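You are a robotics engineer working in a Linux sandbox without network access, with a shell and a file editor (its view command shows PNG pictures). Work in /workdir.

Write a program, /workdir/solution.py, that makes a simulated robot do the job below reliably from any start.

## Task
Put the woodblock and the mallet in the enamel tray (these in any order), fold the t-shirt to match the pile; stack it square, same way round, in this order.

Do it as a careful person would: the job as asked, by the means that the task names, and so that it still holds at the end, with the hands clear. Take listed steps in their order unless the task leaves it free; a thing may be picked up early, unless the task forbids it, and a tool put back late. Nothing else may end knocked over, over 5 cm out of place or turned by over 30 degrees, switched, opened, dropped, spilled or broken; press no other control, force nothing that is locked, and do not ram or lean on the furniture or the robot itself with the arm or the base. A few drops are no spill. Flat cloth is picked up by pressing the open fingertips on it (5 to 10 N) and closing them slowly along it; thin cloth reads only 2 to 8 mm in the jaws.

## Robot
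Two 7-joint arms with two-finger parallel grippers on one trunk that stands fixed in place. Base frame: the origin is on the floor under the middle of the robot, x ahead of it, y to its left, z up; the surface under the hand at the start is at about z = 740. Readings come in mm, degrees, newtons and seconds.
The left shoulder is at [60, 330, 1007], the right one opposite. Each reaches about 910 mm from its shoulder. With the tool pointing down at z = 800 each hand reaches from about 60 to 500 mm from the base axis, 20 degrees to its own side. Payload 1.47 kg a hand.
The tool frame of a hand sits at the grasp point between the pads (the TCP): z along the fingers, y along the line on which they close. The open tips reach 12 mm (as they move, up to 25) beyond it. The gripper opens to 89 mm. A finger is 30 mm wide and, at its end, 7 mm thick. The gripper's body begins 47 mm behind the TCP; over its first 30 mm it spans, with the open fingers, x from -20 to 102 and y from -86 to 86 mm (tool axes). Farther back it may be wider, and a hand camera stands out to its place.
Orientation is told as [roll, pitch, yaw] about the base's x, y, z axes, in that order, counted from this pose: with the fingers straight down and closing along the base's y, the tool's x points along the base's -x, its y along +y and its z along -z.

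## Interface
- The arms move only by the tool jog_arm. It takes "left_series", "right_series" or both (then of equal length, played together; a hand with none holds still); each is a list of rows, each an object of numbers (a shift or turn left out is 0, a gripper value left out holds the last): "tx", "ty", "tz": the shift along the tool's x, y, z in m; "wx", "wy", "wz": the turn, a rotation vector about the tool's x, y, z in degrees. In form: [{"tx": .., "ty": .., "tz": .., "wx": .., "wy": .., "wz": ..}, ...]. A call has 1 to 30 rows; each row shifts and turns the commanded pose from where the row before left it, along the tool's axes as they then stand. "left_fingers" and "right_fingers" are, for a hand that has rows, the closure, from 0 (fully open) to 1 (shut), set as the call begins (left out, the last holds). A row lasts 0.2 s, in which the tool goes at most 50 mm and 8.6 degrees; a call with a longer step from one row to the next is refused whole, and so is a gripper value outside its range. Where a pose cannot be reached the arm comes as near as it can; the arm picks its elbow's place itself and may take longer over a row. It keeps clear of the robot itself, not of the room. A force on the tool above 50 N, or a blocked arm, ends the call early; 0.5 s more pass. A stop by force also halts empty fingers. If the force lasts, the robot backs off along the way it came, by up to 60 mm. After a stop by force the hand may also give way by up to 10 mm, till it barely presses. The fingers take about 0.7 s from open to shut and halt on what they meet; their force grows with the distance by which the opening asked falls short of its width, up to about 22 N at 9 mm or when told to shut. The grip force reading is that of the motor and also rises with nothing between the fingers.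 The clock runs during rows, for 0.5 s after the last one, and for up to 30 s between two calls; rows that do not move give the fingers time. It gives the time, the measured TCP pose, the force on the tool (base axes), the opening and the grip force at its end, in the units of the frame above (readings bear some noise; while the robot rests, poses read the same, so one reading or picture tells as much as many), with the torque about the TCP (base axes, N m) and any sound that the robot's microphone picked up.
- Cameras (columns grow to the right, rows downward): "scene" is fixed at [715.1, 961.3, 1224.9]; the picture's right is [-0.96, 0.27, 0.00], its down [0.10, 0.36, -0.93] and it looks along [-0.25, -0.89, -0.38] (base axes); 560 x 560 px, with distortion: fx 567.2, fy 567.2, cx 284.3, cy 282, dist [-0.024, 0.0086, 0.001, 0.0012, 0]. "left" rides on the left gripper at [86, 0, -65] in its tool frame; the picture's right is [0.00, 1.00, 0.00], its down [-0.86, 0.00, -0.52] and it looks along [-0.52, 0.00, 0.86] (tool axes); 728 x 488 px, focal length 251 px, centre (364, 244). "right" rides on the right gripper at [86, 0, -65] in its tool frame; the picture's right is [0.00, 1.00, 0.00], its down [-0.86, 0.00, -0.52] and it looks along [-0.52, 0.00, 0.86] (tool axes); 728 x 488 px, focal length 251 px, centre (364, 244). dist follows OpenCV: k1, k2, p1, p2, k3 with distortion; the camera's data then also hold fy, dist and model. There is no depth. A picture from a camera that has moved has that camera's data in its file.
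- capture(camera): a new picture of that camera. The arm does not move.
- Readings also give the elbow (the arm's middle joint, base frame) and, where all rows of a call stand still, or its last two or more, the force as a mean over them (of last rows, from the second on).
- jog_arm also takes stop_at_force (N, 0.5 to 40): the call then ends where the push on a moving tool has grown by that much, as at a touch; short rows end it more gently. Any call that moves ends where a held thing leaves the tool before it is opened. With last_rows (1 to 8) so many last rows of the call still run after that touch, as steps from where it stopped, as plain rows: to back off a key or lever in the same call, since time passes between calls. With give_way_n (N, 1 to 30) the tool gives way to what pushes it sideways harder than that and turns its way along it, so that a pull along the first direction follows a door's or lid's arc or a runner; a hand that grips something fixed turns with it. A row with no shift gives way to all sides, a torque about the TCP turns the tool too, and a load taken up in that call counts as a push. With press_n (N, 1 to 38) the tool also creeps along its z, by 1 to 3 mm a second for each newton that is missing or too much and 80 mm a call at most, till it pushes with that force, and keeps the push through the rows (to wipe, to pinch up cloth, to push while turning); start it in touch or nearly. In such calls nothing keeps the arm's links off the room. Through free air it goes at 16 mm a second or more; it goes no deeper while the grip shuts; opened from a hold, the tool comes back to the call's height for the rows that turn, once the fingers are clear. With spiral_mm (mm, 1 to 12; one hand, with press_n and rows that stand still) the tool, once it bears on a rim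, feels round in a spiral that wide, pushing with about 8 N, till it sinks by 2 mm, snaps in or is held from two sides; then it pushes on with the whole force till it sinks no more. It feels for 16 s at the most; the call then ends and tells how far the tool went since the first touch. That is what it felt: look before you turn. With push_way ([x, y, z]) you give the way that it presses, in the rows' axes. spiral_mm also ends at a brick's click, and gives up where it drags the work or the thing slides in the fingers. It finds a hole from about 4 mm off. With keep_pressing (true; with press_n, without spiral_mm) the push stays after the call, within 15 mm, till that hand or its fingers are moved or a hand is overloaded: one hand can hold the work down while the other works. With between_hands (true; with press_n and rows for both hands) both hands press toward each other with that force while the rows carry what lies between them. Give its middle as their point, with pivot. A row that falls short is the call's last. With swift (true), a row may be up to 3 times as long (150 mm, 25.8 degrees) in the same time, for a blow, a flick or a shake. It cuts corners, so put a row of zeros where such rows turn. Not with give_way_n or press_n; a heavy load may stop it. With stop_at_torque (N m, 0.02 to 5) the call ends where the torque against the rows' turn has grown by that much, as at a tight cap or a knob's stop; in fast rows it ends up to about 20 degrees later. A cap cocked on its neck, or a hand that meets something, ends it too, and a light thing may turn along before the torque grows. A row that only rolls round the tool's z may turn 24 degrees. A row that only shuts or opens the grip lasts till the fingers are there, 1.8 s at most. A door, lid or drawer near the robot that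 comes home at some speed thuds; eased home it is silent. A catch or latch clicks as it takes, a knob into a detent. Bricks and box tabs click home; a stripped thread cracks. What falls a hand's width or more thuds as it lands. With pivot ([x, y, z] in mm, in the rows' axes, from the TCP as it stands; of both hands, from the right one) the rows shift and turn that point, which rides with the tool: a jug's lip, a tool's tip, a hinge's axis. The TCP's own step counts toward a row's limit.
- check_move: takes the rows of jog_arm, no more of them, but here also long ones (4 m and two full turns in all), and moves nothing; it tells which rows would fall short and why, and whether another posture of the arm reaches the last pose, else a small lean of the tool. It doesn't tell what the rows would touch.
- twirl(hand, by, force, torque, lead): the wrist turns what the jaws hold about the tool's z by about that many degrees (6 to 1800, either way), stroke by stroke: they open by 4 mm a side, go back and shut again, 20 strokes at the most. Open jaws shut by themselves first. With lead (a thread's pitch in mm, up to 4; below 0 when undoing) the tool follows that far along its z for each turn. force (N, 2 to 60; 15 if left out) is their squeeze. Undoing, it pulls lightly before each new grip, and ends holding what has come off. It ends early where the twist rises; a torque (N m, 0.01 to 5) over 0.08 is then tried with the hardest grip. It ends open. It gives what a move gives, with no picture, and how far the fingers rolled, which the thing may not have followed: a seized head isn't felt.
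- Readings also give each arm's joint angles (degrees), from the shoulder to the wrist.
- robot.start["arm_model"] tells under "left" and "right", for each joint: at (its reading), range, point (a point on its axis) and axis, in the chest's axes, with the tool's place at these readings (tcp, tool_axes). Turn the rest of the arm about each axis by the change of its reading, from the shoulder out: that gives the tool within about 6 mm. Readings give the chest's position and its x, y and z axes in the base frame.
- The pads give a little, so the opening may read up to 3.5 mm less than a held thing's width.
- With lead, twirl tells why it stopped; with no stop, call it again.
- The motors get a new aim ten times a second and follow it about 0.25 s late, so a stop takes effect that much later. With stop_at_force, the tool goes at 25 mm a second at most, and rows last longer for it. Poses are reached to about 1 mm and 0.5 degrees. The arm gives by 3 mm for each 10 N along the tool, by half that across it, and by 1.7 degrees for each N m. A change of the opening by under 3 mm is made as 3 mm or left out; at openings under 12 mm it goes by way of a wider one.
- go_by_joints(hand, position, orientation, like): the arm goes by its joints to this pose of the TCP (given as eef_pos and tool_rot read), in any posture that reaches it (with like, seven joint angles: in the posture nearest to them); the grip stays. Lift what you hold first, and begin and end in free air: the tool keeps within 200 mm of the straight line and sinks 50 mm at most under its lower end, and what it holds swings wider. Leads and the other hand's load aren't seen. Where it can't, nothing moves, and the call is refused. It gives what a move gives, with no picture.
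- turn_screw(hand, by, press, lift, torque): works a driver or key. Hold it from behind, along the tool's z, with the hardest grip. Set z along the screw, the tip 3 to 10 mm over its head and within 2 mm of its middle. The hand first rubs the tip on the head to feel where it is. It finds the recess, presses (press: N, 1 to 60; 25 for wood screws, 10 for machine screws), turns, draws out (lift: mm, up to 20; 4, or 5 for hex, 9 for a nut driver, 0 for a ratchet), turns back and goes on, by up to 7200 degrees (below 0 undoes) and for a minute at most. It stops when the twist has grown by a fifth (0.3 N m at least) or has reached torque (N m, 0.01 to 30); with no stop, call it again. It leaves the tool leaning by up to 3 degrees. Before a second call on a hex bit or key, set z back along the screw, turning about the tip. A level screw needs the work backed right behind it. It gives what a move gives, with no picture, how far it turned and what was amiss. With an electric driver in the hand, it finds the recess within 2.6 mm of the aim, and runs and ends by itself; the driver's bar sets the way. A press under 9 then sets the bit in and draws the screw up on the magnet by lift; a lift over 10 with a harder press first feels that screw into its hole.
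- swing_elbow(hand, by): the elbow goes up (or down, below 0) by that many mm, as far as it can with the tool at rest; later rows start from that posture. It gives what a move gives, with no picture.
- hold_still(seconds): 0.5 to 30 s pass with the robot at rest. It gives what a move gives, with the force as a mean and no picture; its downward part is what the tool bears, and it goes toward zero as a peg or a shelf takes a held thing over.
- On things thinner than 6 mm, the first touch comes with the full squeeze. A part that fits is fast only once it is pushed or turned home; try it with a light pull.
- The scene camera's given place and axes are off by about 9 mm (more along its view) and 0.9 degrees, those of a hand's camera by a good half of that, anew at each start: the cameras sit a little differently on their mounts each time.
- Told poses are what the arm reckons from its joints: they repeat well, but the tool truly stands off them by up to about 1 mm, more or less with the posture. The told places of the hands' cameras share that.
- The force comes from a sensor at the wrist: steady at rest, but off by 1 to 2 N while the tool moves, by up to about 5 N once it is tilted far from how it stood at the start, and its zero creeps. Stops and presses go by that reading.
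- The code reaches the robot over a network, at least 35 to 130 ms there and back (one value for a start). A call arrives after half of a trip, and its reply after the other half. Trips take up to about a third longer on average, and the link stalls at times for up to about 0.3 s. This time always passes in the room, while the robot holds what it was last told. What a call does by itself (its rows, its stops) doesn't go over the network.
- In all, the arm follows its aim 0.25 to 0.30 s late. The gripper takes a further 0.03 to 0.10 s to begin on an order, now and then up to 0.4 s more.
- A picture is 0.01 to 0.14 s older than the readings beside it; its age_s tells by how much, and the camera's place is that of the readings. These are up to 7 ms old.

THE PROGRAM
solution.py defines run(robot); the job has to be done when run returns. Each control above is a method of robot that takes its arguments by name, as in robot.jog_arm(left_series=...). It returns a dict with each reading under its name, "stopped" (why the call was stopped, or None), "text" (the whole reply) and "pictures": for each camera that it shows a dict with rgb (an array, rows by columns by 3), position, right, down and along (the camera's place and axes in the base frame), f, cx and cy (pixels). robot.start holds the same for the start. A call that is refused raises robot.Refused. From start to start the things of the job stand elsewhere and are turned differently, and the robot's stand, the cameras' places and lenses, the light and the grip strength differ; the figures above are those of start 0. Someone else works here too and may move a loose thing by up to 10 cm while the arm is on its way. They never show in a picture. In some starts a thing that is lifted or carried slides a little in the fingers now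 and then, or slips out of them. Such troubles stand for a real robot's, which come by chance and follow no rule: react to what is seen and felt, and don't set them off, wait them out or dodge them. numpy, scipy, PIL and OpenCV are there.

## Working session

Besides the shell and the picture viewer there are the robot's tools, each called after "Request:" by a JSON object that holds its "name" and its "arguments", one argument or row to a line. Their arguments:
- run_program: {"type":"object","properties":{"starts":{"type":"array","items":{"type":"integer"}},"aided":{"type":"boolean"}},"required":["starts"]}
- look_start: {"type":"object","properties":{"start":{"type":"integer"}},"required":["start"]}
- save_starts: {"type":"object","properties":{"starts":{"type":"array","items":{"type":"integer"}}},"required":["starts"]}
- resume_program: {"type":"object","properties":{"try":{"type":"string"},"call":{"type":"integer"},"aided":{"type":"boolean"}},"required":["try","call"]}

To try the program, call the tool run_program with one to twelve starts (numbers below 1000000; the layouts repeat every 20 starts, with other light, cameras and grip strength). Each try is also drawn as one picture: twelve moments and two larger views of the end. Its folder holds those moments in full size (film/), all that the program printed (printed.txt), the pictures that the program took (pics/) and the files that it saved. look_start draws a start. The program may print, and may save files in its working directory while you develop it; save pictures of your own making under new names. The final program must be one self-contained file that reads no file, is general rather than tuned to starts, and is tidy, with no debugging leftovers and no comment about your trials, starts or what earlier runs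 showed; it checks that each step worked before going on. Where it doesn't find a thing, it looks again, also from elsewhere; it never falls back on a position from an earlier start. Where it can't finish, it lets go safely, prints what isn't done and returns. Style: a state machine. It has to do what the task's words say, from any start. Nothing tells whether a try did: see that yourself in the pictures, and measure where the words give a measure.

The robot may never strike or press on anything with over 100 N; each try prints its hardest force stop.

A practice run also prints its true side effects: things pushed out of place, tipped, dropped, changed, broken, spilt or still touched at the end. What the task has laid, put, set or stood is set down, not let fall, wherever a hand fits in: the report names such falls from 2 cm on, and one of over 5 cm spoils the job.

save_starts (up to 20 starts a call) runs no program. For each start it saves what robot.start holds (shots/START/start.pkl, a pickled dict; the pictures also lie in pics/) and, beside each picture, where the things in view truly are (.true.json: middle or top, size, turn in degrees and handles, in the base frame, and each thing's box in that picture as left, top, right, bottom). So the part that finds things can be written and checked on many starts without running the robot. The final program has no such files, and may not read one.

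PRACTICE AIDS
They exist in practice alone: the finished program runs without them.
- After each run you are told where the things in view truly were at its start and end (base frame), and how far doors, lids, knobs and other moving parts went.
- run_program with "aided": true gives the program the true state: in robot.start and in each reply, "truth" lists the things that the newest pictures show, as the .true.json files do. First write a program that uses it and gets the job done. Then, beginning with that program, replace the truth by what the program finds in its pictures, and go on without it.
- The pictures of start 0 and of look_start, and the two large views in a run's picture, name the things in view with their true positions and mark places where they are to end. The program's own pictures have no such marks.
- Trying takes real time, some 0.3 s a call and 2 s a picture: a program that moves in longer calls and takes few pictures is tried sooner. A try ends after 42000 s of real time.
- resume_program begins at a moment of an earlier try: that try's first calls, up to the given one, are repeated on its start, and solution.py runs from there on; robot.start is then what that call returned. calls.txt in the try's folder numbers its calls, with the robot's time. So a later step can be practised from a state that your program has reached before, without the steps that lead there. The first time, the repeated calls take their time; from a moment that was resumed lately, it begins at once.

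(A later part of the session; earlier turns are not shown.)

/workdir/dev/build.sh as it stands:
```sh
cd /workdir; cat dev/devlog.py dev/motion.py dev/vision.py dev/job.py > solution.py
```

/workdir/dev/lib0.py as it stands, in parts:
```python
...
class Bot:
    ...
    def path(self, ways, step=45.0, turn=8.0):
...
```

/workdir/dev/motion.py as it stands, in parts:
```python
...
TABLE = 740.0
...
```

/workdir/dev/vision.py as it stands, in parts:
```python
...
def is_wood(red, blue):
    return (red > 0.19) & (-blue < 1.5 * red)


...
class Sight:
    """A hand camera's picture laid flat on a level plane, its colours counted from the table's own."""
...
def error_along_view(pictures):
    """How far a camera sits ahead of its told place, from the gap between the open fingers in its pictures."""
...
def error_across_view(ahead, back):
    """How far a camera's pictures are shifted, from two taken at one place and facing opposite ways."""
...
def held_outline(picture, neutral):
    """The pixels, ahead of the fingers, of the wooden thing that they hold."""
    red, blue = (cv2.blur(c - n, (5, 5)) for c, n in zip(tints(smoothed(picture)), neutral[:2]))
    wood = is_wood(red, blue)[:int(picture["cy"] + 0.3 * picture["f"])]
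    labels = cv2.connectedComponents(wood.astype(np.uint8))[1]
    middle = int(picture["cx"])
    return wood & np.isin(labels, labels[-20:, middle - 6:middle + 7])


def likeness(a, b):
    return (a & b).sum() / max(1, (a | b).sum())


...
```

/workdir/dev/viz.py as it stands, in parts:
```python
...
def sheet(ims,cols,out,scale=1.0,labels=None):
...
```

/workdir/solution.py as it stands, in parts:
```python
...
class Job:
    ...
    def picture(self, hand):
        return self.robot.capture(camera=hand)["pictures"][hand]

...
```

View /tmp/seq.png

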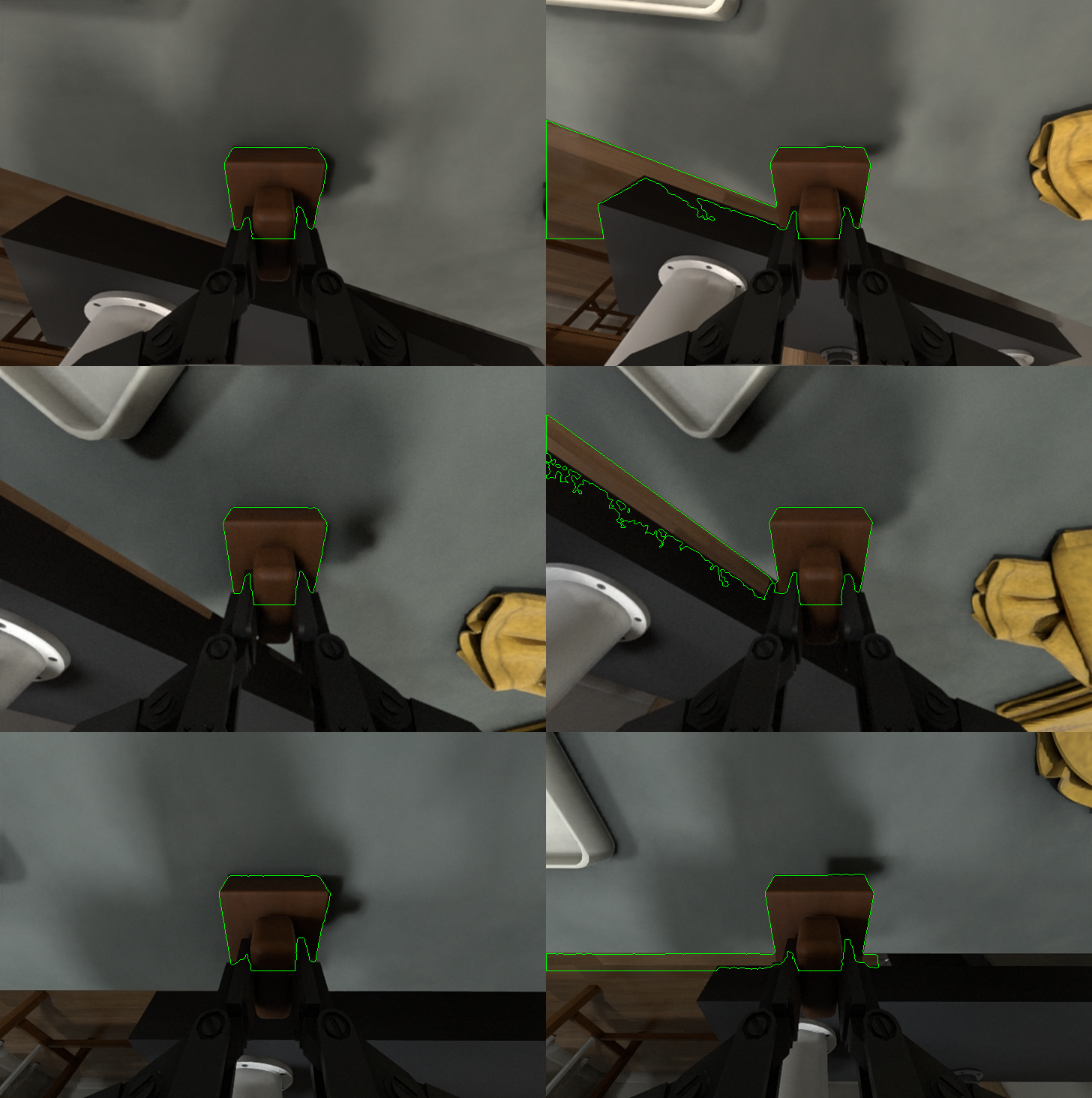

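```bash
cd /workdir; cat dev/ed.py; python3 - <<'E'
s=open('dev/vision.py').read()
old='''    wood = is_wood(red, blue)[:int(picture["cy"] + 0.3 * picture["f"])]
    labels = cv2.connectedComponents(wood.astype(np.uint8))[1]
    middle = int(picture["cx"])
    return wood & np.isin(labels, labels[-20:, middle - 6:middle + 7])
'''
new='''    middle, half = int(picture["cx"]), int(0.36 * picture["f"])
    wood = is_wood(red, blue)[:int(picture["cy"] + 0.3 * picture["f"]), middle - half:middle + half]
    labels = cv2.connectedComponents(wood.astype(np.uint8))[1]
    return wood & np.isin(labels, labels[-20:, half - 6:half + 7])
'''
assert old in s
open('dev/vision.py','w').write(s.replace(old,new))
E
sh dev/build.sh
cat > /tmp/ho2.py <<'E'
import sys,glob,json,cv2,numpy as np
sys.path.insert(0,'/workdir')
import solution as S
def load(f):
    p=json.load(open(f[:-4]+'.json')); p['rgb']=cv2.imread(f)[...,::-1]; return p
for d in sorted(glob.glob('runs/016_*')):
    fs=sorted(glob.glob(d+'/pics/*_left.png'))
    ref=None; out=[]
    for f in fs[1:]:
        p=load(f); z=p['position'][2]
        if z>1000:
            last=p; 
            if ref is not None: out.append('|')
            ref=None; continue
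        if ref is None:
            neutral=S.Sight(last,np.zeros(3),760).neutral
            ref=S.held_outline(p,neutral); out.append(f'n={ref.sum()}'); continue
        out.append(f'{S.likeness(ref,S.held_outline(p,neutral)):.2f}')
    print(d[-8:],*out)
E
python3 /tmp/ho2.py; ls runs/015_start139/pics | tr '\n' ' '
```

```text
class Ed:
    def __init__(s,path): s.path=path; s.s=open(path).read()
    def rep(s,a,b,n=1):
        assert s.s.count(a)==n,(s.s.count(a),a); s.s=s.s.replace(a,b)
    def swap(s,start,end,new):
        i=s.s.index(start); j=s.s.index(end,i) if end else len(s.s); s.s=s.s[:i]+new+s.s[j:]
    def save(s): open(s.path,'w').write(s.s)
start101 n=23247 0.97 0.97 0.97 0.96 0.96 0.96 0.96 0.96 0.96 | n=13812 0.91 |
start102 n=23429 0.93 0.93 0.92 0.92 0.92 0.92 0.92 0.92 0.92 | n=14701 0.92 |
start103 n=26168 0.98 0.98 0.98 0.97 0.97 0.97 0.97 0.97 0.97 | n=15558 0.91 |
start105 n=17594 0.97 0.97 0.97 0.97 0.97 0.97 0.97 0.97 0.97 0.97 0.97 | n=11629 0.97 0.97 0.96 0.95 0.94 0.95 0.95 |
start106 n=17378 0.92 0.92 0.92 0.93 0.93 0.94 0.94 0.94 0.93 0.92 | n=11090 0.88 0.87 0.87 0.87 0.86 0.86 0.87 |
start107 n=22303 0.95 0.95 0.95 0.94 0.92 0.92 0.91 0.91 | n=11700 0.97 0.98 0.97 0.97 0.96 0.95 0.95 0.95 |
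start109 n=23855 0.99 0.98 0.98 0.98 0.98 0.97 0.97 0.96 0.95 | n=13738 0.98 0.98 0.97 0.95 0.95 0.94 |
start133 n=16932 0.98 0.98 0.99 0.98 0.98 0.98 0.98 0.98 0.98 | n=12360 0.98 0.98 0.97 0.97 0.97 0.96 0.95 0.96 0.95 |
start139 n=19663 0.99 0.99 0.98 0.98 0.98 0.98 0.98 0.98 0.98 0.97 0.98 | n=10433 0.98 0.98 0.97 0.96 0.97 0.96 |
_start65 n=16031 0.97 0.97 0.98 0.97 0.98 0.97 0.97 0.98 0.97 0.96 0.96 | n=11281 0.98 0.97 0.97 0.95 0.96 0.96 0.96 |
_start70 n=21258 0.99 0.98 0.99 0.98 0.98 0.98 0.97 0.98 0.98 0.98 0.97 | n=12510 0.96 0.96 0.96 0.96 0.96 0.95 |
_start73 n=19881 0.99 0.99 0.99 0.99 0.99 0.99 0.99 0.99 0.99 0.99 | n=13418 0.99 0.98 0.98 0.98 0.98 0.98 0.97 0.97 0.96 |
026_scene.json 026_scene.png 027_left.json 027_left.png 
```

```bash
cd /workdir
python3 dev/final.py; python3 -m py_compile solution.py && echo compiled; grep -n "DEV\|TRUTH\|log(\|say(\|snap(\|TOOLS_ONLY\|open(\|time\." solution.py; wc -l solution.py; tail -18 solution.py; python3 -m pyflakes solution.py 2>&1 | head; awk 'length>130' solution.py | wc -l; diff <(cat old/solution_014.py) solution.py | head -120
```

```text
compiled
297:    log = np.log(rgb + 6)
1135 solution.py
        if len(self.failures) > MOST_MISHAPS:
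            return None
        stuck = self.failures.count(failed) % 3 == 0 and self.resume in (self.check_sides, self.check_packet)
        return self.inspect if stuck else self.resume


def run(robot):
    job = Job(robot)
    state = job.survey
    for _ in range(MOST_STATES):
        try:
            state = state()
        except (Mishap, robot.Refused, ValueError, IndexError) as mishap:
            print(f"{state.__name__}: {mishap}")
            state = job.recover(state)
        if state is None:
            break
    print("not done: " + "; ".join(STEPS[job.steps_done:]) if job.steps_done < len(STEPS) else "done")
python3.13: No module named pyflakes
0
16c16,17
< import numpy as np
---
> from collections import namedtuple
> 
17a19
> import numpy as np
302a305,308
> def is_wood(red, blue):
>     return (red > 0.19) & (-blue < 1.5 * red)
> 
> 
353c359,360
<         self.red, self.blue, self.light = (c - np.median(c[table]) for c in (red, blue, light))
---
>         self.neutral = [np.median(c[table]) for c in (red, blue, light)]
>         self.red, self.blue, self.light = (c - n for c, n in zip((red, blue, light), self.neutral))
357c364
<         self.wood = ~self.hidden & (self.red > 0.19) & (-self.blue < 1.5 * self.red)
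---
>         self.wood = ~self.hidden & is_wood(self.red, self.blue)
460a468,480
> def held_outline(picture, neutral):
>     """The pixels, ahead of the fingers, of the wooden thing that they hold."""
>     red, blue = (cv2.blur(c - n, (5, 5)) for c, n in zip(tints(smoothed(picture)), neutral[:2]))
>     middle, half = int(picture["cx"]), int(0.36 * picture["f"])
>     wood = is_wood(red, blue)[:int(picture["cy"] + 0.3 * picture["f"]), middle - half:middle + half]
>     labels = cv2.connectedComponents(wood.astype(np.uint8))[1]
>     return wood & np.isin(labels, labels[-20:, half - 6:half + 7])
> 
> 
> def likeness(a, b):
>     return (a & b).sum() / max(1, (a | b).sum())
> 
> 
556a577,578
> Grip = namedtuple("Grip", "offset height opening widest")
> Tool = namedtuple("Tool", "grips lift higher slots")
558,560c580,583
<     "mallet": dict(grip=16.0, height=4.0, lift=68.0, openings=(48, 34, 34), widest=25, slots=((0, 32), (0, -32))),
<     "woodblock": dict(grip=0.0, height=28.0, lift=47.0, openings=(44, 44, 76), widest=58,
<                       slots=((-45, -32), (45, -32), (-45, 32), (45, 32))),
---
>     "mallet": Tool(grips=(Grip(16, 4, 48, 25), Grip(16, 4, 32, 25), Grip(57, 26, 68, 56)),
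>                    lift=68, higher=70, slots=((0, 32), (0, -32))),
>     "woodblock": Tool(grips=(Grip(0, 28, 44, 25), Grip(0, 28, 44, 40), Grip(0, 28, 76, 58)),
>                       lift=47, higher=30, slots=((-45, -32), (45, -32), (-45, 32), (45, 32))),
564c587
< SLEEVE_CREASE, CORNER_CREASE = 113.5, 86.5
---
> SLEEVE_CREASE, CORNER_CREASE = 112.0, 86.0
783c806
<         return self.tray.at(*max(TOOLS[name]["slots"], key=gap))
---
>         return self.tray.at(*max(TOOLS[name].slots, key=gap))
801c824
<         """Takes a tool by its handle and sets it down in the tray."""
---
>         """Takes a tool, by another grip at each try, and sets it down in the tray."""
803c826
<         opening = kind["openings"][self.tries[name] % 3]
---
>         grip = kind.grips[self.tries[name] % len(kind.grips)]
807,812c830,834
<         tool = seen.frame
<         turn = near_angle(heading(self.tray.up) - heading(tool.up), 0, 180)
<         yaw = near_angle(heading(tool.up), 150 - turn / 2, 180)
<         pick = pose(tool.at(kind["grip"], 0), (TRAY_FLOOR if self.in_tray(seen) else TABLE) + kind["height"], yaw)
<         place = self.free_slot(name) + kind["grip"] * towards(heading(tool.up) + turn)
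<         require(arms.go({"left": [shifted(pick, z=110), shifted(pick, z=60)]}, {"left": opening}), "out of reach")
---
>         along = heading(seen.frame.up)
>         turn = near_angle(heading(self.tray.up) - along, 0, 180)
>         yaw = near_angle(along, 150 - turn / 2, 180)
>         pick = pose(seen.frame.at(grip.offset, 0), (TRAY_FLOOR if self.in_tray(seen) else TABLE) + grip.height, yaw)
>         require(arms.go({"left": [shifted(pick, z=110), shifted(pick, z=60)]}, {"left": grip.opening}), "out of reach")
816,822c838,842
<         require(THINNEST_HANDLE < arms.width("left") < kind["widest"], f"the {name} is not in the fingers")
<         lifted = arms.raised("left", kind["lift"])
<         beside, z = place - 70 * self.tray.left, lifted[2]
<         way = [lifted, pose(beside, z, yaw), pose(beside, z, yaw + turn), pose(place, z, yaw + turn)]
<         carried = arms.go({"left": way}, step=30)
<         stands = self.set_down(TRAY_FLOOR + kind["height"])
<         arms.fingers({"left": max(42, arms.width("left") + 22)})
---
>         require(THINNEST_HANDLE < arms.width("left") < grip.widest, f"the {name} is not in the fingers")
>         place = self.free_slot(name) + grip.offset * towards(along + turn)
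>         carried = self.carry_tool(pose(place, arms.aim["left"][2] + kind.lift, yaw + turn), kind.higher)
>         stands = self.set_down(TRAY_FLOOR + grip.height)
>         arms.fingers({"left": max(42, arms.width("left") + 16)})
826a847,861
> 
>     def carry_tool(self, to, higher):
>         """Lifts a tool and carries it in short stretches; once it is seen to have slid, it goes on `higher` up."""
>         arms = self.arms
>         gripped = held_outline(self.picture("left"), self.sight.neutral)
>         start = arms.raised("left", to[2] - arms.aim["left"][2])
>         count = int(max(np.linalg.norm(to[:2] - start[:2]) / 30, abs(to[3] - start[3]) / 15)) + 1
>         for stop in np.linspace(start, to, count, endpoint=False):
>             if not arms.go({"left": stop}, step=30):
>                 return False
>             alike = likeness(gripped, held_outline(self.picture("left"), self.sight.neutral))
>             if alike < 0.7:
>                 print(f"the {self.tool} has slid in the fingers")
>                 return arms.go({"left": [shifted(stop, z=higher), shifted(to, z=higher)]}, step=30)
>         return arms.go({"left": to}, step=30)
```

```bash
cd /workdir; cp solution.py old/solution_017.py; timeout 500 python3 dev/mock3.py 3 2>&1 | tail -8
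```

```text
the mallet has slid in the fingers
the woodblock has slid in the fingers
done
3 robot time 291 calls 140 pics 26 cpu 18
     stack wall 25 (7, [348, -359, 977])
```

Request:
{"name": "run_program", "arguments": {
  "starts": [159,150,151,152,153,154,155,156,157,158,160,164]
}}

```text
start 159: the program ran to its end; ended at 321 s after 198 calls; force stops 0; side effects: none; picture: runs/017_start159/film.png
truly, at the start (base frame, mm): woodblock middle [346.0, 256.0, 765.0], turned 174.0 degrees; tray top [480.0, 433.0, 744.0], turned -89.0 degrees; mallet middle [563.0, 204.0, 760.0], turned -157.0 degrees; yellow t-shirt middle [488.0, -43.0, 771.0], its own corners (two of the hem, then the upper outer ends) [[565.0, -36.0, 741.0], [493.0, -46.0, 741.0], [437.0, 58.0, 741.0], [542.0, -118.0, 741.0]], the middle of its top edge [403.0, -19.0, 745.0], 21% lying open; enamel tray middle [480.0, 433.0, 752.0], turned -89.0 degrees; folded yellow t-shirt middle [447.0, -411.0, 771.0], turned -103.0 degrees; folded yellow t-shirt middle [457.0, -412.0, 750.0], turned -106.0 degrees
truly, at the end (base frame, mm): woodblock middle [438.0, 400.0, 769.0], turned 92.0 degrees; tray top [480.0, 433.0, 744.0], turned -89.0 degrees; mallet middle [477.0, 466.0, 764.0], turned -87.0 degrees; yellow t-shirt middle [436.0, -412.0, 794.0], its own corners (two of the hem, then the upper outer ends) [[522.0, -387.0, 792.0], [455.0, -463.0, 796.0], [462.0, -444.0, 793.0], [466.0, -385.0, 786.0]], the middle of its top edge [547.0, -433.0, 783.0], 29% lying open; enamel tray middle [480.0, 433.0, 752.0], turned -89.0 degrees; folded yellow t-shirt middle [447.0, -411.0, 771.0], turned -103.0 degrees; folded yellow t-shirt middle [457.0, -412.0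, 750.0], turned -106.0 degrees
done

start 150: the program ran to its end; ended at 291 s after 180 calls; force stops 0; side effects: none; picture: runs/017_start150/film.png
truly, at the start (base frame, mm): woodblock middle [347.0, 340.0, 765.0], turned 14.0 degrees; tray top [415.0, 513.0, 744.0], turned -96.0 degrees; mallet middle [578.0, 265.0, 760.0], turned -46.0 degrees; yellow t-shirt middle [492.0, 83.0, 771.0], its own corners (two of the hem, then the upper outer ends) [[415.0, 76.0, 741.0], [487.0, 86.0, 741.0], [543.0, -18.0, 741.0], [438.0, 159.0, 741.0]], the middle of its top edge [577.0, 59.0, 745.0], 20% lying open; folded yellow t-shirt middle [438.0, -318.0, 771.0], turned -69.0 degrees; enamel tray middle [415.0, 513.0, 752.0], turned -96.0 degrees; folded yellow t-shirt middle [447.0, -309.0, 750.0], turned -72.0 degrees
truly, at the end (base frame, mm): woodblock middle [366.0, 488.0, 769.0], turned 84.0 degrees; tray top [415.0, 513.0, 744.0], turned -96.0 degrees; mallet middle [416.0, 547.0, 764.0], turned -95.0 degrees; yellow t-shirt middle [426.0, -321.0, 795.0], its own corners (two of the hem, then the upper outer ends) [[457.0, -276.0, 789.0], [478.0, -355.0, 788.0], [476.0, -374.0, 791.0], [432.0, -275.0, 791.0]], the middle of its top edge [543.0, -286.0, 783.0], 31% lying open; folded yellow t-shirt middle [438.0, -318.0, 771.0], turned -69.0 degrees; enamel tray middle [415.0, 513.0, 752.0], turned -96.0 degrees; folded yellow t-shirt middle [447.0, -309.0, 750.0], turned -72.0 degrees
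done

start 151: the program ran to its end; ended at 302 s after 190 calls; force stops 0; side effects: none; picture: runs/017_start151/film.png
truly, at the start (base frame, mm): woodblock middle [283.0, 291.0, 765.0], turned 140.0 degrees; tray top [458.0, 485.0, 744.0], turned -93.0 degrees; mallet middle [419.0, 262.0, 760.0], turned -37.0 degrees; yellow t-shirt middle [438.0, 57.0, 771.0], its own corners (two of the hem, then the upper outer ends) [[515.0, 64.0, 741.0], [443.0, 54.0, 741.0], [387.0, 158.0, 741.0], [492.0, -18.0, 741.0]], the middle of its top edge [353.0, 81.0, 745.0], 21% lying open; enamel tray middle [458.0, 485.0, 752.0], turned -93.0 degrees; folded yellow t-shirt middle [397.0, -268.0, 771.0], turned -92.0 degrees; folded yellow t-shirt middle [407.0, -267.0, 750.0], turned -95.0 degrees; washing tub middle [706.0, -275.0, 782.0], turned -100.0 degrees
truly, at the end (base frame, mm): woodblock middle [410.0, 457.0, 769.0], turned 86.0 degrees; tray top [458.0, 485.0, 744.0], turned -93.0 degrees; mallet middle [462.0, 517.0, 764.0], turned -93.0 degrees; yellow t-shirt middle [384.0, -266.0, 794.0], its own corners (two of the hem, then the upper outer ends) [[450.0, -237.0, 789.0], [434.0, -291.0, 793.0], [385.0, -269.0, 802.0], [405.0, -240.0, 790.0]], the middle of its top edge [499.0, -281.0, 783.0], 29% lying open; enamel tray middle [458.0, 485.0, 752.0], turned -93.0 degrees; folded yellow t-shirt middle [397.0, -268.0, 771.0], turned -92.0 degrees; folded yellow t-shirt middle [407.0, -267.0, 750.0], turned -95.0 degrees
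done

start 152: the program ran to its end; ended at 307 s after 196 calls; force stops 0; side effects: none; picture: runs/017_start152/film.png
truly, at the start (base frame, mm): woodblock middle [403.0, 308.0, 765.0], turned -31.0 degrees; tray top [443.0, 528.0, 744.0], turned -89.0 degrees; mallet middle [623.0, 343.0, 760.0], turned 107.0 degrees; yellow t-shirt middle [488.0, 57.0, 771.0], its own corners (two of the hem, then the upper outer ends) [[565.0, 64.0, 741.0], [493.0, 54.0, 741.0], [437.0, 158.0, 741.0], [542.0, -18.0, 741.0]], the middle of its top edge [403.0, 81.0, 745.0], 21% lying open; folded yellow t-shirt middle [430.0, -260.0, 771.0], turned -85.0 degrees; folded yellow t-shirt middle [442.0, -252.0, 750.0], turned -87.0 degrees; enamel tray middle [443.0, 528.0, 752.0], turned -89.0 degrees
truly, at the end (base frame, mm): woodblock middle [489.0, 497.0, 769.0], turned -90.0 degrees; tray top [443.0, 528.0, 744.0], turned -89.0 degrees; mallet middle [443.0, 562.0, 764.0], turned 91.0 degrees; yellow t-shirt middle [405.0, -277.0, 800.0], its own corners (two of the hem, then the upper outer ends) [[358.0, -249.0, 783.0], [451.0, -307.0, 797.0], [427.0, -304.0, 801.0], [396.0, -199.0, 783.0]], the middle of its top edge [529.0, -260.0, 783.0], 28% lying open; folded yellow t-shirt middle [430.0, -260.0, 771.0], turned -85.0 degrees; enamel tray middle [443.0, 528.0, 752.0], turned -89.0 degrees; folded yellow t-shirt middle [442.0, -252.0, 750.0], turned -87.0 degrees
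put_away: the woodblock is not in the fingers
not done: stack it square on the pile

start 153: the program ran to its end; ended at 333 s after 212 calls; force stops 0; side effects: none; picture: runs/017_start153/film.png
truly, at the start (base frame, mm): woodblock middle [380.0, 238.0, 765.0], turned -31.0 degrees; tray top [473.0, 481.0, 744.0], turned -78.0 degrees; mallet middle [495.0, 261.0, 760.0], turned 168.0 degrees; yellow t-shirt middle [488.0, 7.0, 771.0], its own corners (two of the hem, then the upper outer ends) [[565.0, 14.0, 741.0], [493.0, 4.0, 741.0], [437.0, 108.0, 741.0], [542.0, -68.0, 741.0]], the middle of its top edge [403.0, 31.0, 745.0], 21% lying open; folded yellow t-shirt middle [441.0, -363.0, 771.0], turned -94.0 degrees; folded yellow t-shirt middle [451.0, -364.0, 750.0], turned -97.0 degrees; enamel tray middle [473.0, 481.0, 752.0], turned -78.0 degrees
truly, at the end (base frame, mm): woodblock middle [525.0, 462.0, 769.0], turned -78.0 degrees; tray top [473.0, 481.0, 744.0], turned -78.0 degrees; mallet middle [470.0, 515.0, 764.0], turned 102.0 degrees; yellow t-shirt middle [430.0, -366.0, 794.0], its own corners (two of the hem, then the upper outer ends) [[495.0, -342.0, 790.0], [477.0, -412.0, 787.0], [446.0, -390.0, 787.0], [446.0, -336.0, 790.0]], the middle of its top edge [542.0, -373.0, 783.0], 28% lying open; enamel tray middle [473.0, 481.0, 752.0], turned -78.0 degrees; folded yellow t-shirt middle [441.0, -363.0, 771.0], turned -94.0 degrees; folded yellow t-shirt middle [451.0, -364.0, 750.0], turned -97.0 degrees
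the woodblock has slid in the fingers
put_away: the woodblock slipped or caught on something
done

start 154: the program ran to its end; ended at 273 s after 156 calls; force stops 0; side effects: none; picture: runs/017_start154/film.png
truly, at the start (base frame, mm): woodblock middle [394.0, 182.0, 765.0], turned 77.0 degrees; tray top [515.0, 370.0, 744.0], turned -96.0 degrees; mallet middle [651.0, 172.0, 760.0], turned 153.0 degrees; yellow t-shirt middle [538.0, -93.0, 771.0], its own corners (two of the hem, then the upper outer ends) [[615.0, -86.0, 741.0], [543.0, -96.0, 741.0], [487.0, 8.0, 741.0], [592.0, -168.0, 741.0]], the middle of its top edge [453.0, -69.0, 745.0], 21% lying open; folded yellow t-shirt middle [490.0, -419.0, 771.0], turned -85.0 degrees; folded yellow t-shirt middle [502.0, -412.0, 750.0], turned -88.0 degrees; enamel tray middle [515.0, 370.0, 752.0], turned -96.0 degrees
truly, at the end (base frame, mm): woodblock middle [394.0, 182.0, 765.0], turned 77.0 degrees; tray top [515.0, 370.0, 744.0], turned -96.0 degrees; mallet middle [651.0, 172.0, 760.0], turned 153.0 degrees; yellow t-shirt middle [538.0, -93.0, 771.0], its own corners (two of the hem, then the upper outer ends) [[615.0, -86.0, 741.0], [543.0, -96.0, 741.0], [487.0, 8.0, 741.0], [592.0, -168.0, 741.0]], the middle of its top edge [453.0, -69.0, 745.0], 21% lying open; folded yellow t-shirt middle [490.0, -419.0, 771.0], turned -85.0 degrees; enamel tray middle [515.0, 370.0, 752.0], turned -96.0 degrees; folded yellow t-shirt middle [502.0, -412.0, 750.0], turned -88.0 degrees
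survey: the two views do not agree
survey: the two views do not agree
survey: the two views do not agree
survey: the two views do not agree
survey: the two views do not agree
survey: the two views do not agree
survey: the two views do not agree
survey: the two views do not agree
survey: the two views do not agree
survey: the two views do not agree
survey: the two views do not agree
survey: the two views do not agree
survey: the two views do not agree
not done: put the woodblock and the mallet in the tray; fold the t-shirt; stack it square on the pile

start 155: the program ran to its end; ended at 303 s after 185 calls; force stops 0; side effects: none; picture: runs/017_start155/film.png
truly, at the start (base frame, mm): woodblock middle [320.0, 288.0, 765.0], turned 24.0 degrees; tray top [451.0, 459.0, 744.0], turned -76.0 degrees; mallet middle [486.0, 243.0, 760.0], turned 136.0 degrees; yellow t-shirt middle [492.0, 33.0, 771.0], its own corners (two of the hem, then the upper outer ends) [[415.0, 26.0, 741.0], [487.0, 36.0, 741.0], [543.0, -68.0, 741.0], [438.0, 109.0, 741.0]], the middle of its top edge [577.0, 9.0, 745.0], 20% lying open; folded yellow t-shirt middle [426.0, -361.0, 771.0], turned -67.0 degrees; enamel tray middle [451.0, 459.0, 752.0], turned -76.0 degrees; folded yellow t-shirt middle [433.0, -354.0, 750.0], turned -70.0 degrees
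truly, at the end (base frame, mm): woodblock middle [498.0, 439.0, 769.0], turned 102.0 degrees; tray top [451.0, 459.0, 744.0], turned -76.0 degrees; mallet middle [444.0, 492.0, 764.0], turned 104.0 degrees; yellow t-shirt middle [420.0, -374.0, 795.0], its own corners (two of the hem, then the upper outer ends) [[457.0, -310.0, 790.0], [476.0, -399.0, 792.0], [476.0, -424.0, 791.0], [434.0, -355.0, 794.0]], the middle of its top edge [529.0, -334.0, 783.0], 29% lying open; enamel tray middle [451.0, 459.0, 752.0], turned -76.0 degrees; folded yellow t-shirt middle [426.0, -361.0, 771.0], turned -67.0 degrees; folded yellow t-shirt middle [433.0, -354.0, 750.0], turned -70.0 degrees
done

start 156: the program ran to its end; ended at 281 s after 179 calls; force stops 0; side effects: none; picture: runs/017_start156/film.png
truly, at the start (base frame, mm): woodblock middle [327.0, 297.0, 765.0], turned 53.0 degrees; tray top [483.0, 523.0, 744.0], turned -75.0 degrees; mallet middle [524.0, 305.0, 760.0], turned -22.0 degrees; yellow t-shirt middle [488.0, 57.0, 771.0], its own corners (two of the hem, then the upper outer ends) [[565.0, 64.0, 741.0], [493.0, 54.0, 741.0], [437.0, 158.0, 741.0], [542.0, -18.0, 741.0]], the middle of its top edge [403.0, 81.0, 745.0], 21% lying open; folded yellow t-shirt middle [393.0, -286.0, 771.0], turned -87.0 degrees; folded yellow t-shirt middle [404.0, -281.0, 750.0], turned -90.0 degrees; enamel tray middle [483.0, 523.0, 752.0], turned -75.0 degrees; washing tub middle [743.0, -316.0, 782.0], turned -88.0 degrees
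truly, at the end (base frame, mm): woodblock middle [445.0, 482.0, 769.0], turned 104.0 degrees; tray top [483.0, 523.0, 744.0], turned -75.0 degrees; mallet middle [477.0, 556.0, 764.0], turned -76.0 degrees; yellow t-shirt middle [382.0, -291.0, 794.0], its own corners (two of the hem, then the upper outer ends) [[474.0, -239.0, 788.0], [438.0, -335.0, 791.0], [367.0, -325.0, 787.0], [412.0, -273.0, 793.0]], the middle of its top edge [497.0, -301.0, 783.0], 30% lying open; folded yellow t-shirt middle [393.0, -286.0, 771.0], turned -87.0 degrees; enamel tray middle [483.0, 523.0, 752.0], turned -75.0 degrees; folded yellow t-shirt middle [404.0, -281.0, 750.0], turned -90.0 degrees
done

start 157: the program ran to its end; ended at 333 s after 196 calls; force stops 0; side effects: none; picture: runs/017_start157/film.png
truly, at the start (base frame, mm): woodblock middle [343.0, 291.0, 765.0], turned -105.0 degrees; tray top [414.0, 461.0, 744.0], turned -95.0 degrees; mallet middle [494.0, 291.0, 760.0], turned 103.0 degrees; yellow t-shirt middle [488.0, 7.0, 771.0], its own corners (two of the hem, then the upper outer ends) [[565.0, 14.0, 741.0], [493.0, 4.0, 741.0], [437.0, 108.0, 741.0], [542.0, -68.0, 741.0]], the middle of its top edge [403.0, 31.0, 745.0], 21% lying open; enamel tray middle [414.0, 461.0, 752.0], turned -95.0 degrees; folded yellow t-shirt middle [426.0, -373.0, 771.0], turned -74.0 degrees; folded yellow t-shirt middle [436.0, -361.0, 750.0], turned -76.0 degrees
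truly, at the end (base frame, mm): woodblock middle [454.0, 426.0, 769.0], turned -96.0 degrees; tray top [414.0, 461.0, 744.0], turned -95.0 degrees; mallet middle [415.0, 494.0, 764.0], turned 84.0 degrees; yellow t-shirt middle [408.0, -375.0, 794.0], its own corners (two of the hem, then the upper outer ends) [[447.0, -334.0, 790.0], [446.0, -391.0, 793.0], [460.0, -384.0, 791.0], [415.0, -334.0, 799.0]], the middle of its top edge [531.0, -342.0, 783.0], 30% lying open; enamel tray middle [414.0, 461.0, 752.0], turned -95.0 degrees; folded yellow t-shirt middle [426.0, -373.0, 771.0], turned -74.0 degrees; folded yellow t-shirt middle [436.0, -361.0, 750.0], turned -76.0 degrees
fold_half: too little cloth in the fingers
done

start 158: the program ran to its end; ended at 288 s after 178 calls; force stops 0; side effects: none; picture: runs/017_start158/film.png
truly, at the start (base frame, mm): woodblock middle [328.0, 335.0, 765.0], turned 148.0 degrees; tray top [432.0, 548.0, 744.0], turned -93.0 degrees; mallet middle [478.0, 352.0, 760.0], turned -111.0 degrees; yellow t-shirt middle [442.0, 83.0, 771.0], its own corners (two of the hem, then the upper outer ends) [[365.0, 76.0, 741.0], [437.0, 86.0, 741.0], [493.0, -18.0, 741.0], [388.0, 159.0, 741.0]], the middle of its top edge [527.0, 59.0, 745.0], 20% lying open; folded yellow t-shirt middle [421.0, -269.0, 771.0], turned -79.0 degrees; folded yellow t-shirt middle [431.0, -257.0, 750.0], turned -81.0 degrees; enamel tray middle [432.0, 548.0, 752.0], turned -93.0 degrees; washing tub middle [730.0, -289.0, 782.0], turned -82.0 degrees
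truly, at the end (base frame, mm): woodblock middle [385.0, 521.0, 769.0], turned 86.0 degrees; tray top [432.0, 548.0, 744.0], turned -93.0 degrees; mallet middle [436.0, 580.0, 764.0], turned -93.0 degrees; yellow t-shirt middle [410.0, -270.0, 795.0], its own corners (two of the hem, then the upper outer ends) [[457.0, -228.0, 794.0], [468.0, -287.0, 792.0], [448.0, -313.0, 791.0], [433.0, -230.0, 797.0]], the middle of its top edge [515.0, -257.0, 783.0], 28% lying open; folded yellow t-shirt middle [421.0, -269.0, 771.0], turned -79.0 degrees; enamel tray middle [432.0, 548.0, 752.0], turned -93.0 degrees; folded yellow t-shirt middle [431.0, -257.0, 750.0], turned -81.0 degrees
done

start 160: the program ran to its end; ended at 313 s after 188 calls; force stops 0; side effects: none; picture: runs/017_start160/film.png
truly, at the start (base frame, mm): woodblock middle [381.0, 151.0, 765.0], turned -57.0 degrees; tray top [502.0, 377.0, 744.0], turned -100.0 degrees; mallet middle [620.0, 209.0, 760.0], turned -90.0 degrees; yellow t-shirt middle [538.0, -93.0, 771.0], its own corners (two of the hem, then the upper outer ends) [[615.0, -86.0, 741.0], [543.0, -96.0, 741.0], [487.0, 8.0, 741.0], [592.0, -168.0, 741.0]], the middle of its top edge [453.0, -69.0, 745.0], 21% lying open; folded yellow t-shirt middle [540.0, -437.0, 771.0], turned -81.0 degrees; folded yellow t-shirt middle [552.0, -426.0, 750.0], turned -83.0 degrees; enamel tray middle [502.0, 377.0, 752.0], turned -100.0 degrees
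truly, at the end (base frame, mm): woodblock middle [449.0, 356.0, 769.0], turned -100.0 degrees; tray top [502.0, 377.0, 744.0], turned -100.0 degrees; mallet middle [506.0, 411.0, 764.0], turned -101.0 degrees; yellow t-shirt middle [529.0, -438.0, 795.0], its own corners (two of the hem, then the upper outer ends) [[586.0, -404.0, 789.0], [564.0, -470.0, 791.0], [554.0, -458.0, 796.0], [536.0, -406.0, 801.0]], the middle of its top edge [644.0, -408.0, 783.0], 29% lying open; enamel tray middle [502.0, 377.0, 752.0], turned -100.0 degrees; folded yellow t-shirt middle [540.0, -437.0, 771.0], turned -81.0 degrees; folded yellow t-shirt middle [552.0, -426.0, 750.0], turned -83.0 degrees
done

start 164: the program ran to its end; ended at 306 s after 181 calls; force stops 0; side effects: none; picture: runs/017_start164/film.png
truly, at the start (base frame, mm): woodblock middle [441.0, 156.0, 765.0], turned -122.0 degrees; tray top [479.0, 340.0, 744.0], turned -73.0 degrees; mallet middle [636.0, 159.0, 760.0], turned 67.0 degrees; yellow t-shirt middle [542.0, -67.0, 771.0], its own corners (two of the hem, then the upper outer ends) [[465.0, -74.0, 741.0], [537.0, -64.0, 741.0], [593.0, -168.0, 741.0], [488.0, 9.0, 741.0]], the middle of its top edge [627.0, -91.0, 745.0], 20% lying open; enamel tray middle [479.0, 340.0, 752.0], turned -73.0 degrees; folded yellow t-shirt middle [489.0, -463.0, 771.0], turned -94.0 degrees; folded yellow t-shirt middle [499.0, -463.0, 750.0], turned -96.0 degrees
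truly, at the end (base frame, mm): woodblock middle [532.0, 325.0, 769.0], turned -72.0 degrees; tray top [479.0, 340.0, 744.0], turned -73.0 degrees; mallet middle [472.0, 372.0, 764.0], turned 108.0 degrees; yellow t-shirt middle [477.0, -460.0, 795.0], its own corners (two of the hem, then the upper outer ends) [[531.0, -435.0, 789.0], [501.0, -523.0, 790.0], [496.0, -506.0, 792.0], [520.0, -412.0, 791.0]], the middle of its top edge [598.0, -472.0, 783.0], 31% lying open; enamel tray middle [479.0, 340.0, 752.0], turned -73.0 degrees; folded yellow t-shirt middle [489.0, -463.0, 771.0], turned -94.0 degrees; folded yellow t-shirt middle [499.0, -463.0, 750.0], turned -96.0 degrees
done
```

```bash
cd /workdir
cat dev/fin.py; python3 dev/fin.py 017; ls runs/017_start154/pics | head -12
```

```text
"""fin.py ROUND: final outline against the true pile, from the pictures alone -> /tmp/seq.png"""
import sys,glob; sys.path.insert(0,'/workdir/dev')
from viz import *
from tags import pile
exec(open('/workdir/dev/motion.py').read()); exec(open('/workdir/dev/vision.py').read())
T=[];N=[]; size=int(sys.argv[2]) if len(sys.argv)>2 else 330
for run in sorted(glob.glob(f'/workdir/runs/{sys.argv[1]}_start*'),key=lambda r:int(r.split('start')[1])):
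    r=run.split('/')[-1]; P=[f for f in sorted(glob.glob(run+'/pics/*_right.png')) if '/000_' not in f]
    e=np.r_[error_across_view(*(Sight(load(f),(0,0,0),TABLE) for f in P[:2])),0]; d=load(P[-1])
    S=Sight(d,e,800); c,a=pile(r); F=Frame(c,towards(a))
    C=min(S.cloths(),key=lambda k:np.linalg.norm(k.frame.origin-c)); u,v=F.local(C.points)
    E=np.array([(v[abs(u-k)<4].max(),v[abs(u-k)<4].min()) for k in (-90,-30,30,75)])
    print(r.split('start')[1],f'u {u.min():.0f} {u.max():.0f} v {v.min():.0f} {v.max():.0f} L',*np.round(E[:,0]).astype(int),'R',*np.round(E[:,1]).astype(int),f'size {C.length:.0f}x{C.width:.0f} fill {C.fill:.2f}',open(run+'/printed.txt').read().strip().split('\n'))
    sp=300; c0=c+e[0]*S.right+e[1]*across(S.right)
    im=np.ascontiguousarray(ortho(d,c0[0]-sp/2,c0[0]+sp/2,c0[1]-sp/2,c0[1]+sp/2,sp/size,800)[:size,:size])
    im=np.clip(im*(215/np.percentile(im,99)),0,255).astype(np.uint8)
    Q=np.array([F.at(x*114.5,y*94.5)-c for x,y in((1,1),(1,-1),(-1,-1),(-1,1))]); cv2.polylines(im,[np.round(size/2-Q[:,::-1]*size/sp).astype(np.int32)],True,(0,90,160),1)
    T.append(im); N.append(r.split('start')[1])
sheet(T,4,'/tmp/seq.png',labels=N)
150 u -118 120 v -100 104 L 104 100 99 92 R -99 -99 -96 -86 size 240x206 fill 0.88 ['done']
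151 u -118 120 v -100 105 L 105 101 97 93 R -99 -97 -93 -94 size 235x208 fill 0.88 ['done']
152 u -127 112 v -128 83 L 78 81 82 82 R -127 -108 -91 -89 size 241x206 fill 0.82 ['put_away: the woodblock is not in the fingers', 'not done: stack it square on the pile']
153 u -111 110 v -102 92 L 91 87 86 85 R -102 -99 -89 -84 size 220x197 fill 0.87 ['the woodblock has slid in the fingers', 'put_away: the woodblock slipped or caught on something', 'done']
154 u -105 104 v -81 104 L 97 104 103 103 R -74 -79 -80 -78 size 210x187 fill 0.88 ['survey: the two views do not agree', 'survey: the two views do not agree', 'survey: the two views do not agree', 'survey: the two views do not agree', 'survey: the two views do not agree', 'survey: the two views do not agree', 'survey: the two views do not agree', 'survey: the two views do not agree', 'survey: the two views do not agree', 'survey: the two views do not agree', 'survey: the two views do not agree', 'survey: the two views do not agree', 'survey: the two views do not agree', 'not done: put the woodblock and the mallet in the tray; fold the t-shirt; stack it square on the pile']
155 u -112 112 v -110 86 L 85 83 82 79 R -110 -105 -100 -98 size 223x197 fill 0.88 ['done']
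156 u -121 117 v -107 101 L 101 96 91 86 R -100 -107 -106 -100 size 232x205 fill 0.90 ['done']
157 u -124 115 v -93 98 L 98 92 89 82 R -93 -89 -86 -92 size 240x193 fill 0.88 ['fold_half: too little cloth in the fingers', 'done']
158 u -120 110 v -98 98 L 97 94 94 94 R -97 -96 -91 -93 size 232x198 fill 0.89 ['done']
159 u -115 119 v -101 91 L 91 88 88 91 R -100 -99 -95 -88 size 236x195 fill 0.88 ['done']
160 u -114 119 v -98 99 L 98 95 98 99 R -98 -94 -83 -79 size 234x198 fill 0.88 ['done']
164 u -111 112 v -94 99 L 99 97 95 93 R -89 -93 -85 -80 size 225x195 fill 0.88 ['done']
000_left.json
000_left.png
000_right.json
000_right.png
000_scene.json
000_scene.png
005_left.json
005_left.png
006_right.json
006_right.png
010_left.json
010_left.png
```

View /tmp/seq.png

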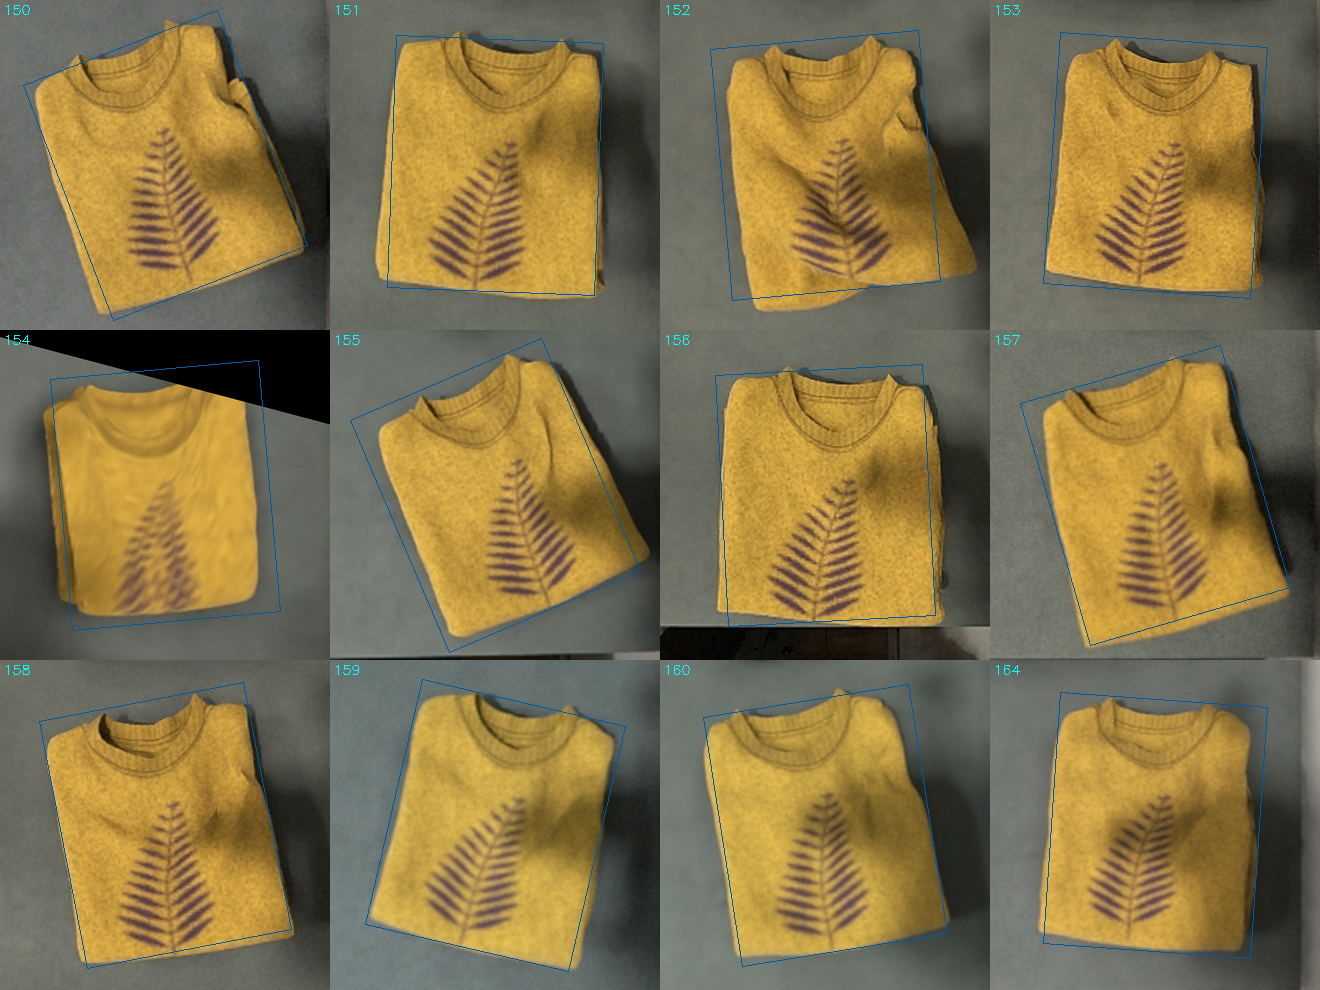

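View /workdir/runs/017_start152/film.png

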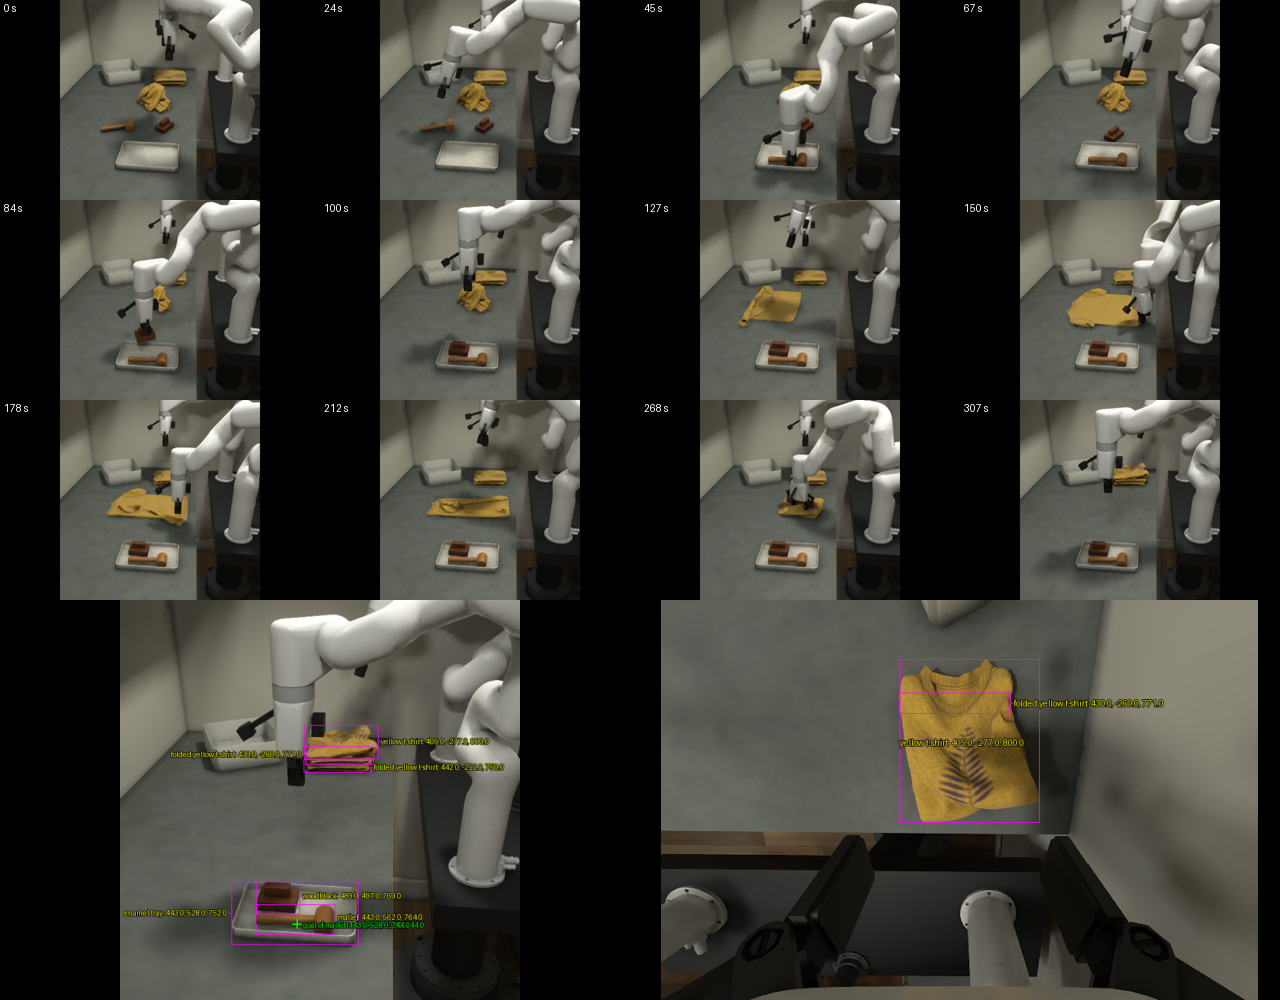

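```bash
cd /workdir; cat dev/tl3.py; ls runs/017_start152/pics/*.png | tail -22 | xargs -n1 basename | tr '\n' ' '; echo; tail -26 runs/017_start152/calls.txt | cut -c1-260; ls runs/017_start152/film; python3 - <<'E'
import sys; sys.path.insert(0,'/workdir/dev')
from viz import *
exec(open('/workdir/dev/motion.py').read()); exec(open('/workdir/dev/vision.py').read())
import glob
T=[]
for h in ('left','right'):
    P=[f for f in sorted(glob.glob(f'/workdir/runs/017_start154/pics/*_{h}.png')) if '/000_' not in f][:2]
    ps=[load(f) for f in P]
    d=error_along_view(ps) if h=='left' else 0
    ss=[Sight(p,(0,0,d),TABLE) for p in ps]
    print(h,d,error_across_view(*ss),[s.neutral for s in ss])
    for p,s in zip(ps,ss):
        T.append(cv2.resize(p['rgb'],(600,402)))
        m=np.zeros(s.yellow.shape+(3,),np.uint8); m[s.hidden]=(60,60,60); m[s.yellow]=(255,220,0); m[s.wood]=(200,90,40)
        T.append(cv2.resize(m,(600,402)))
sheet(T,2,'/tmp/seq.png')
E
```

```text
"""tl3.py RUN first last x y span: left-hand pictures laid flat"""
import sys,glob; sys.path.insert(0,'/workdir/dev')
from viz import *
r=sys.argv[1]; a,b,x,y,sp=map(int,sys.argv[2:7]); T=[];L=[]
for f in [f for f in sorted(glob.glob(f'/workdir/runs/{r}/pics/*_left.png')) if '/000_' not in f][a:b]:
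    im=ortho(load(f),x-sp/2,x+sp/2,y-sp/2,y+sp/2,sp/230,760)[:230,:230]; T.append(np.clip(im*(235/np.percentile(im,99)),0,255).astype(np.uint8)); L.append(f.split('/')[-1][:3])
sheet(T,6,'/tmp/seq.png',labels=L)
066_left.png 069_left.png 074_left.png 076_left.png 078_left.png 080_left.png 083_left.png 085_left.png 094_left.png 098_right.png 101_left.png 112_right.png 121_left.png 139_left.png 150_left.png 162_left.png 175_left.png 187_left.png 201_left.png 210_left.png 214_right.png 231_right.png 
171 261.1 s jog_arm
172 262.3 s jog_arm
173 267.8 s jog_arm
174 268.8 s jog_arm
175 269.9 s jog_arm
176 271.7 s go_by_joints
177 271.8 s capture
178 273.9 s go_by_joints
179 275.4 s go_by_joints
180 276.6 s jog_arm
181 276.6 s capture
182 278.0 s go_by_joints
183 280.9 s go_by_joints
184 283.3 s jog_arm
185 284.4 s jog_arm
186 286.4 s jog_arm
187 288.1 s jog_arm
188 291.8 s jog_arm
189 294.6 s jog_arm
190 297.4 s jog_arm
191 299.7 s jog_arm
192 301.9 s jog_arm
193 304.2 s go_by_joints
194 306.0 s go_by_joints
195 307.4 s jog_arm
196 307.4 s capture
00_0s.png
01_24s.png
02_45s.png
03_67s.png
04_84s.png
05_100s.png
06_127s.png
07_150s.png
08_178s.png
09_212s.png
10_268s.png
11_307s.png
left 2.9920594059405703 None [[np.float32(-0.046304226), np.float32(-0.0683732), np.float32(4.642548)], [np.float32(-0.046212673), np.float32(-0.06851387), np.float32(4.606411)]]
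right 0 [1.41346894 2.4499195 ] [[np.float32(-0.027178526), np.float32(-0.068939924), np.float32(4.548597)], [np.float32(-0.027252197), np.float32(-0.068264246), np.float32(4.545168)]]
```

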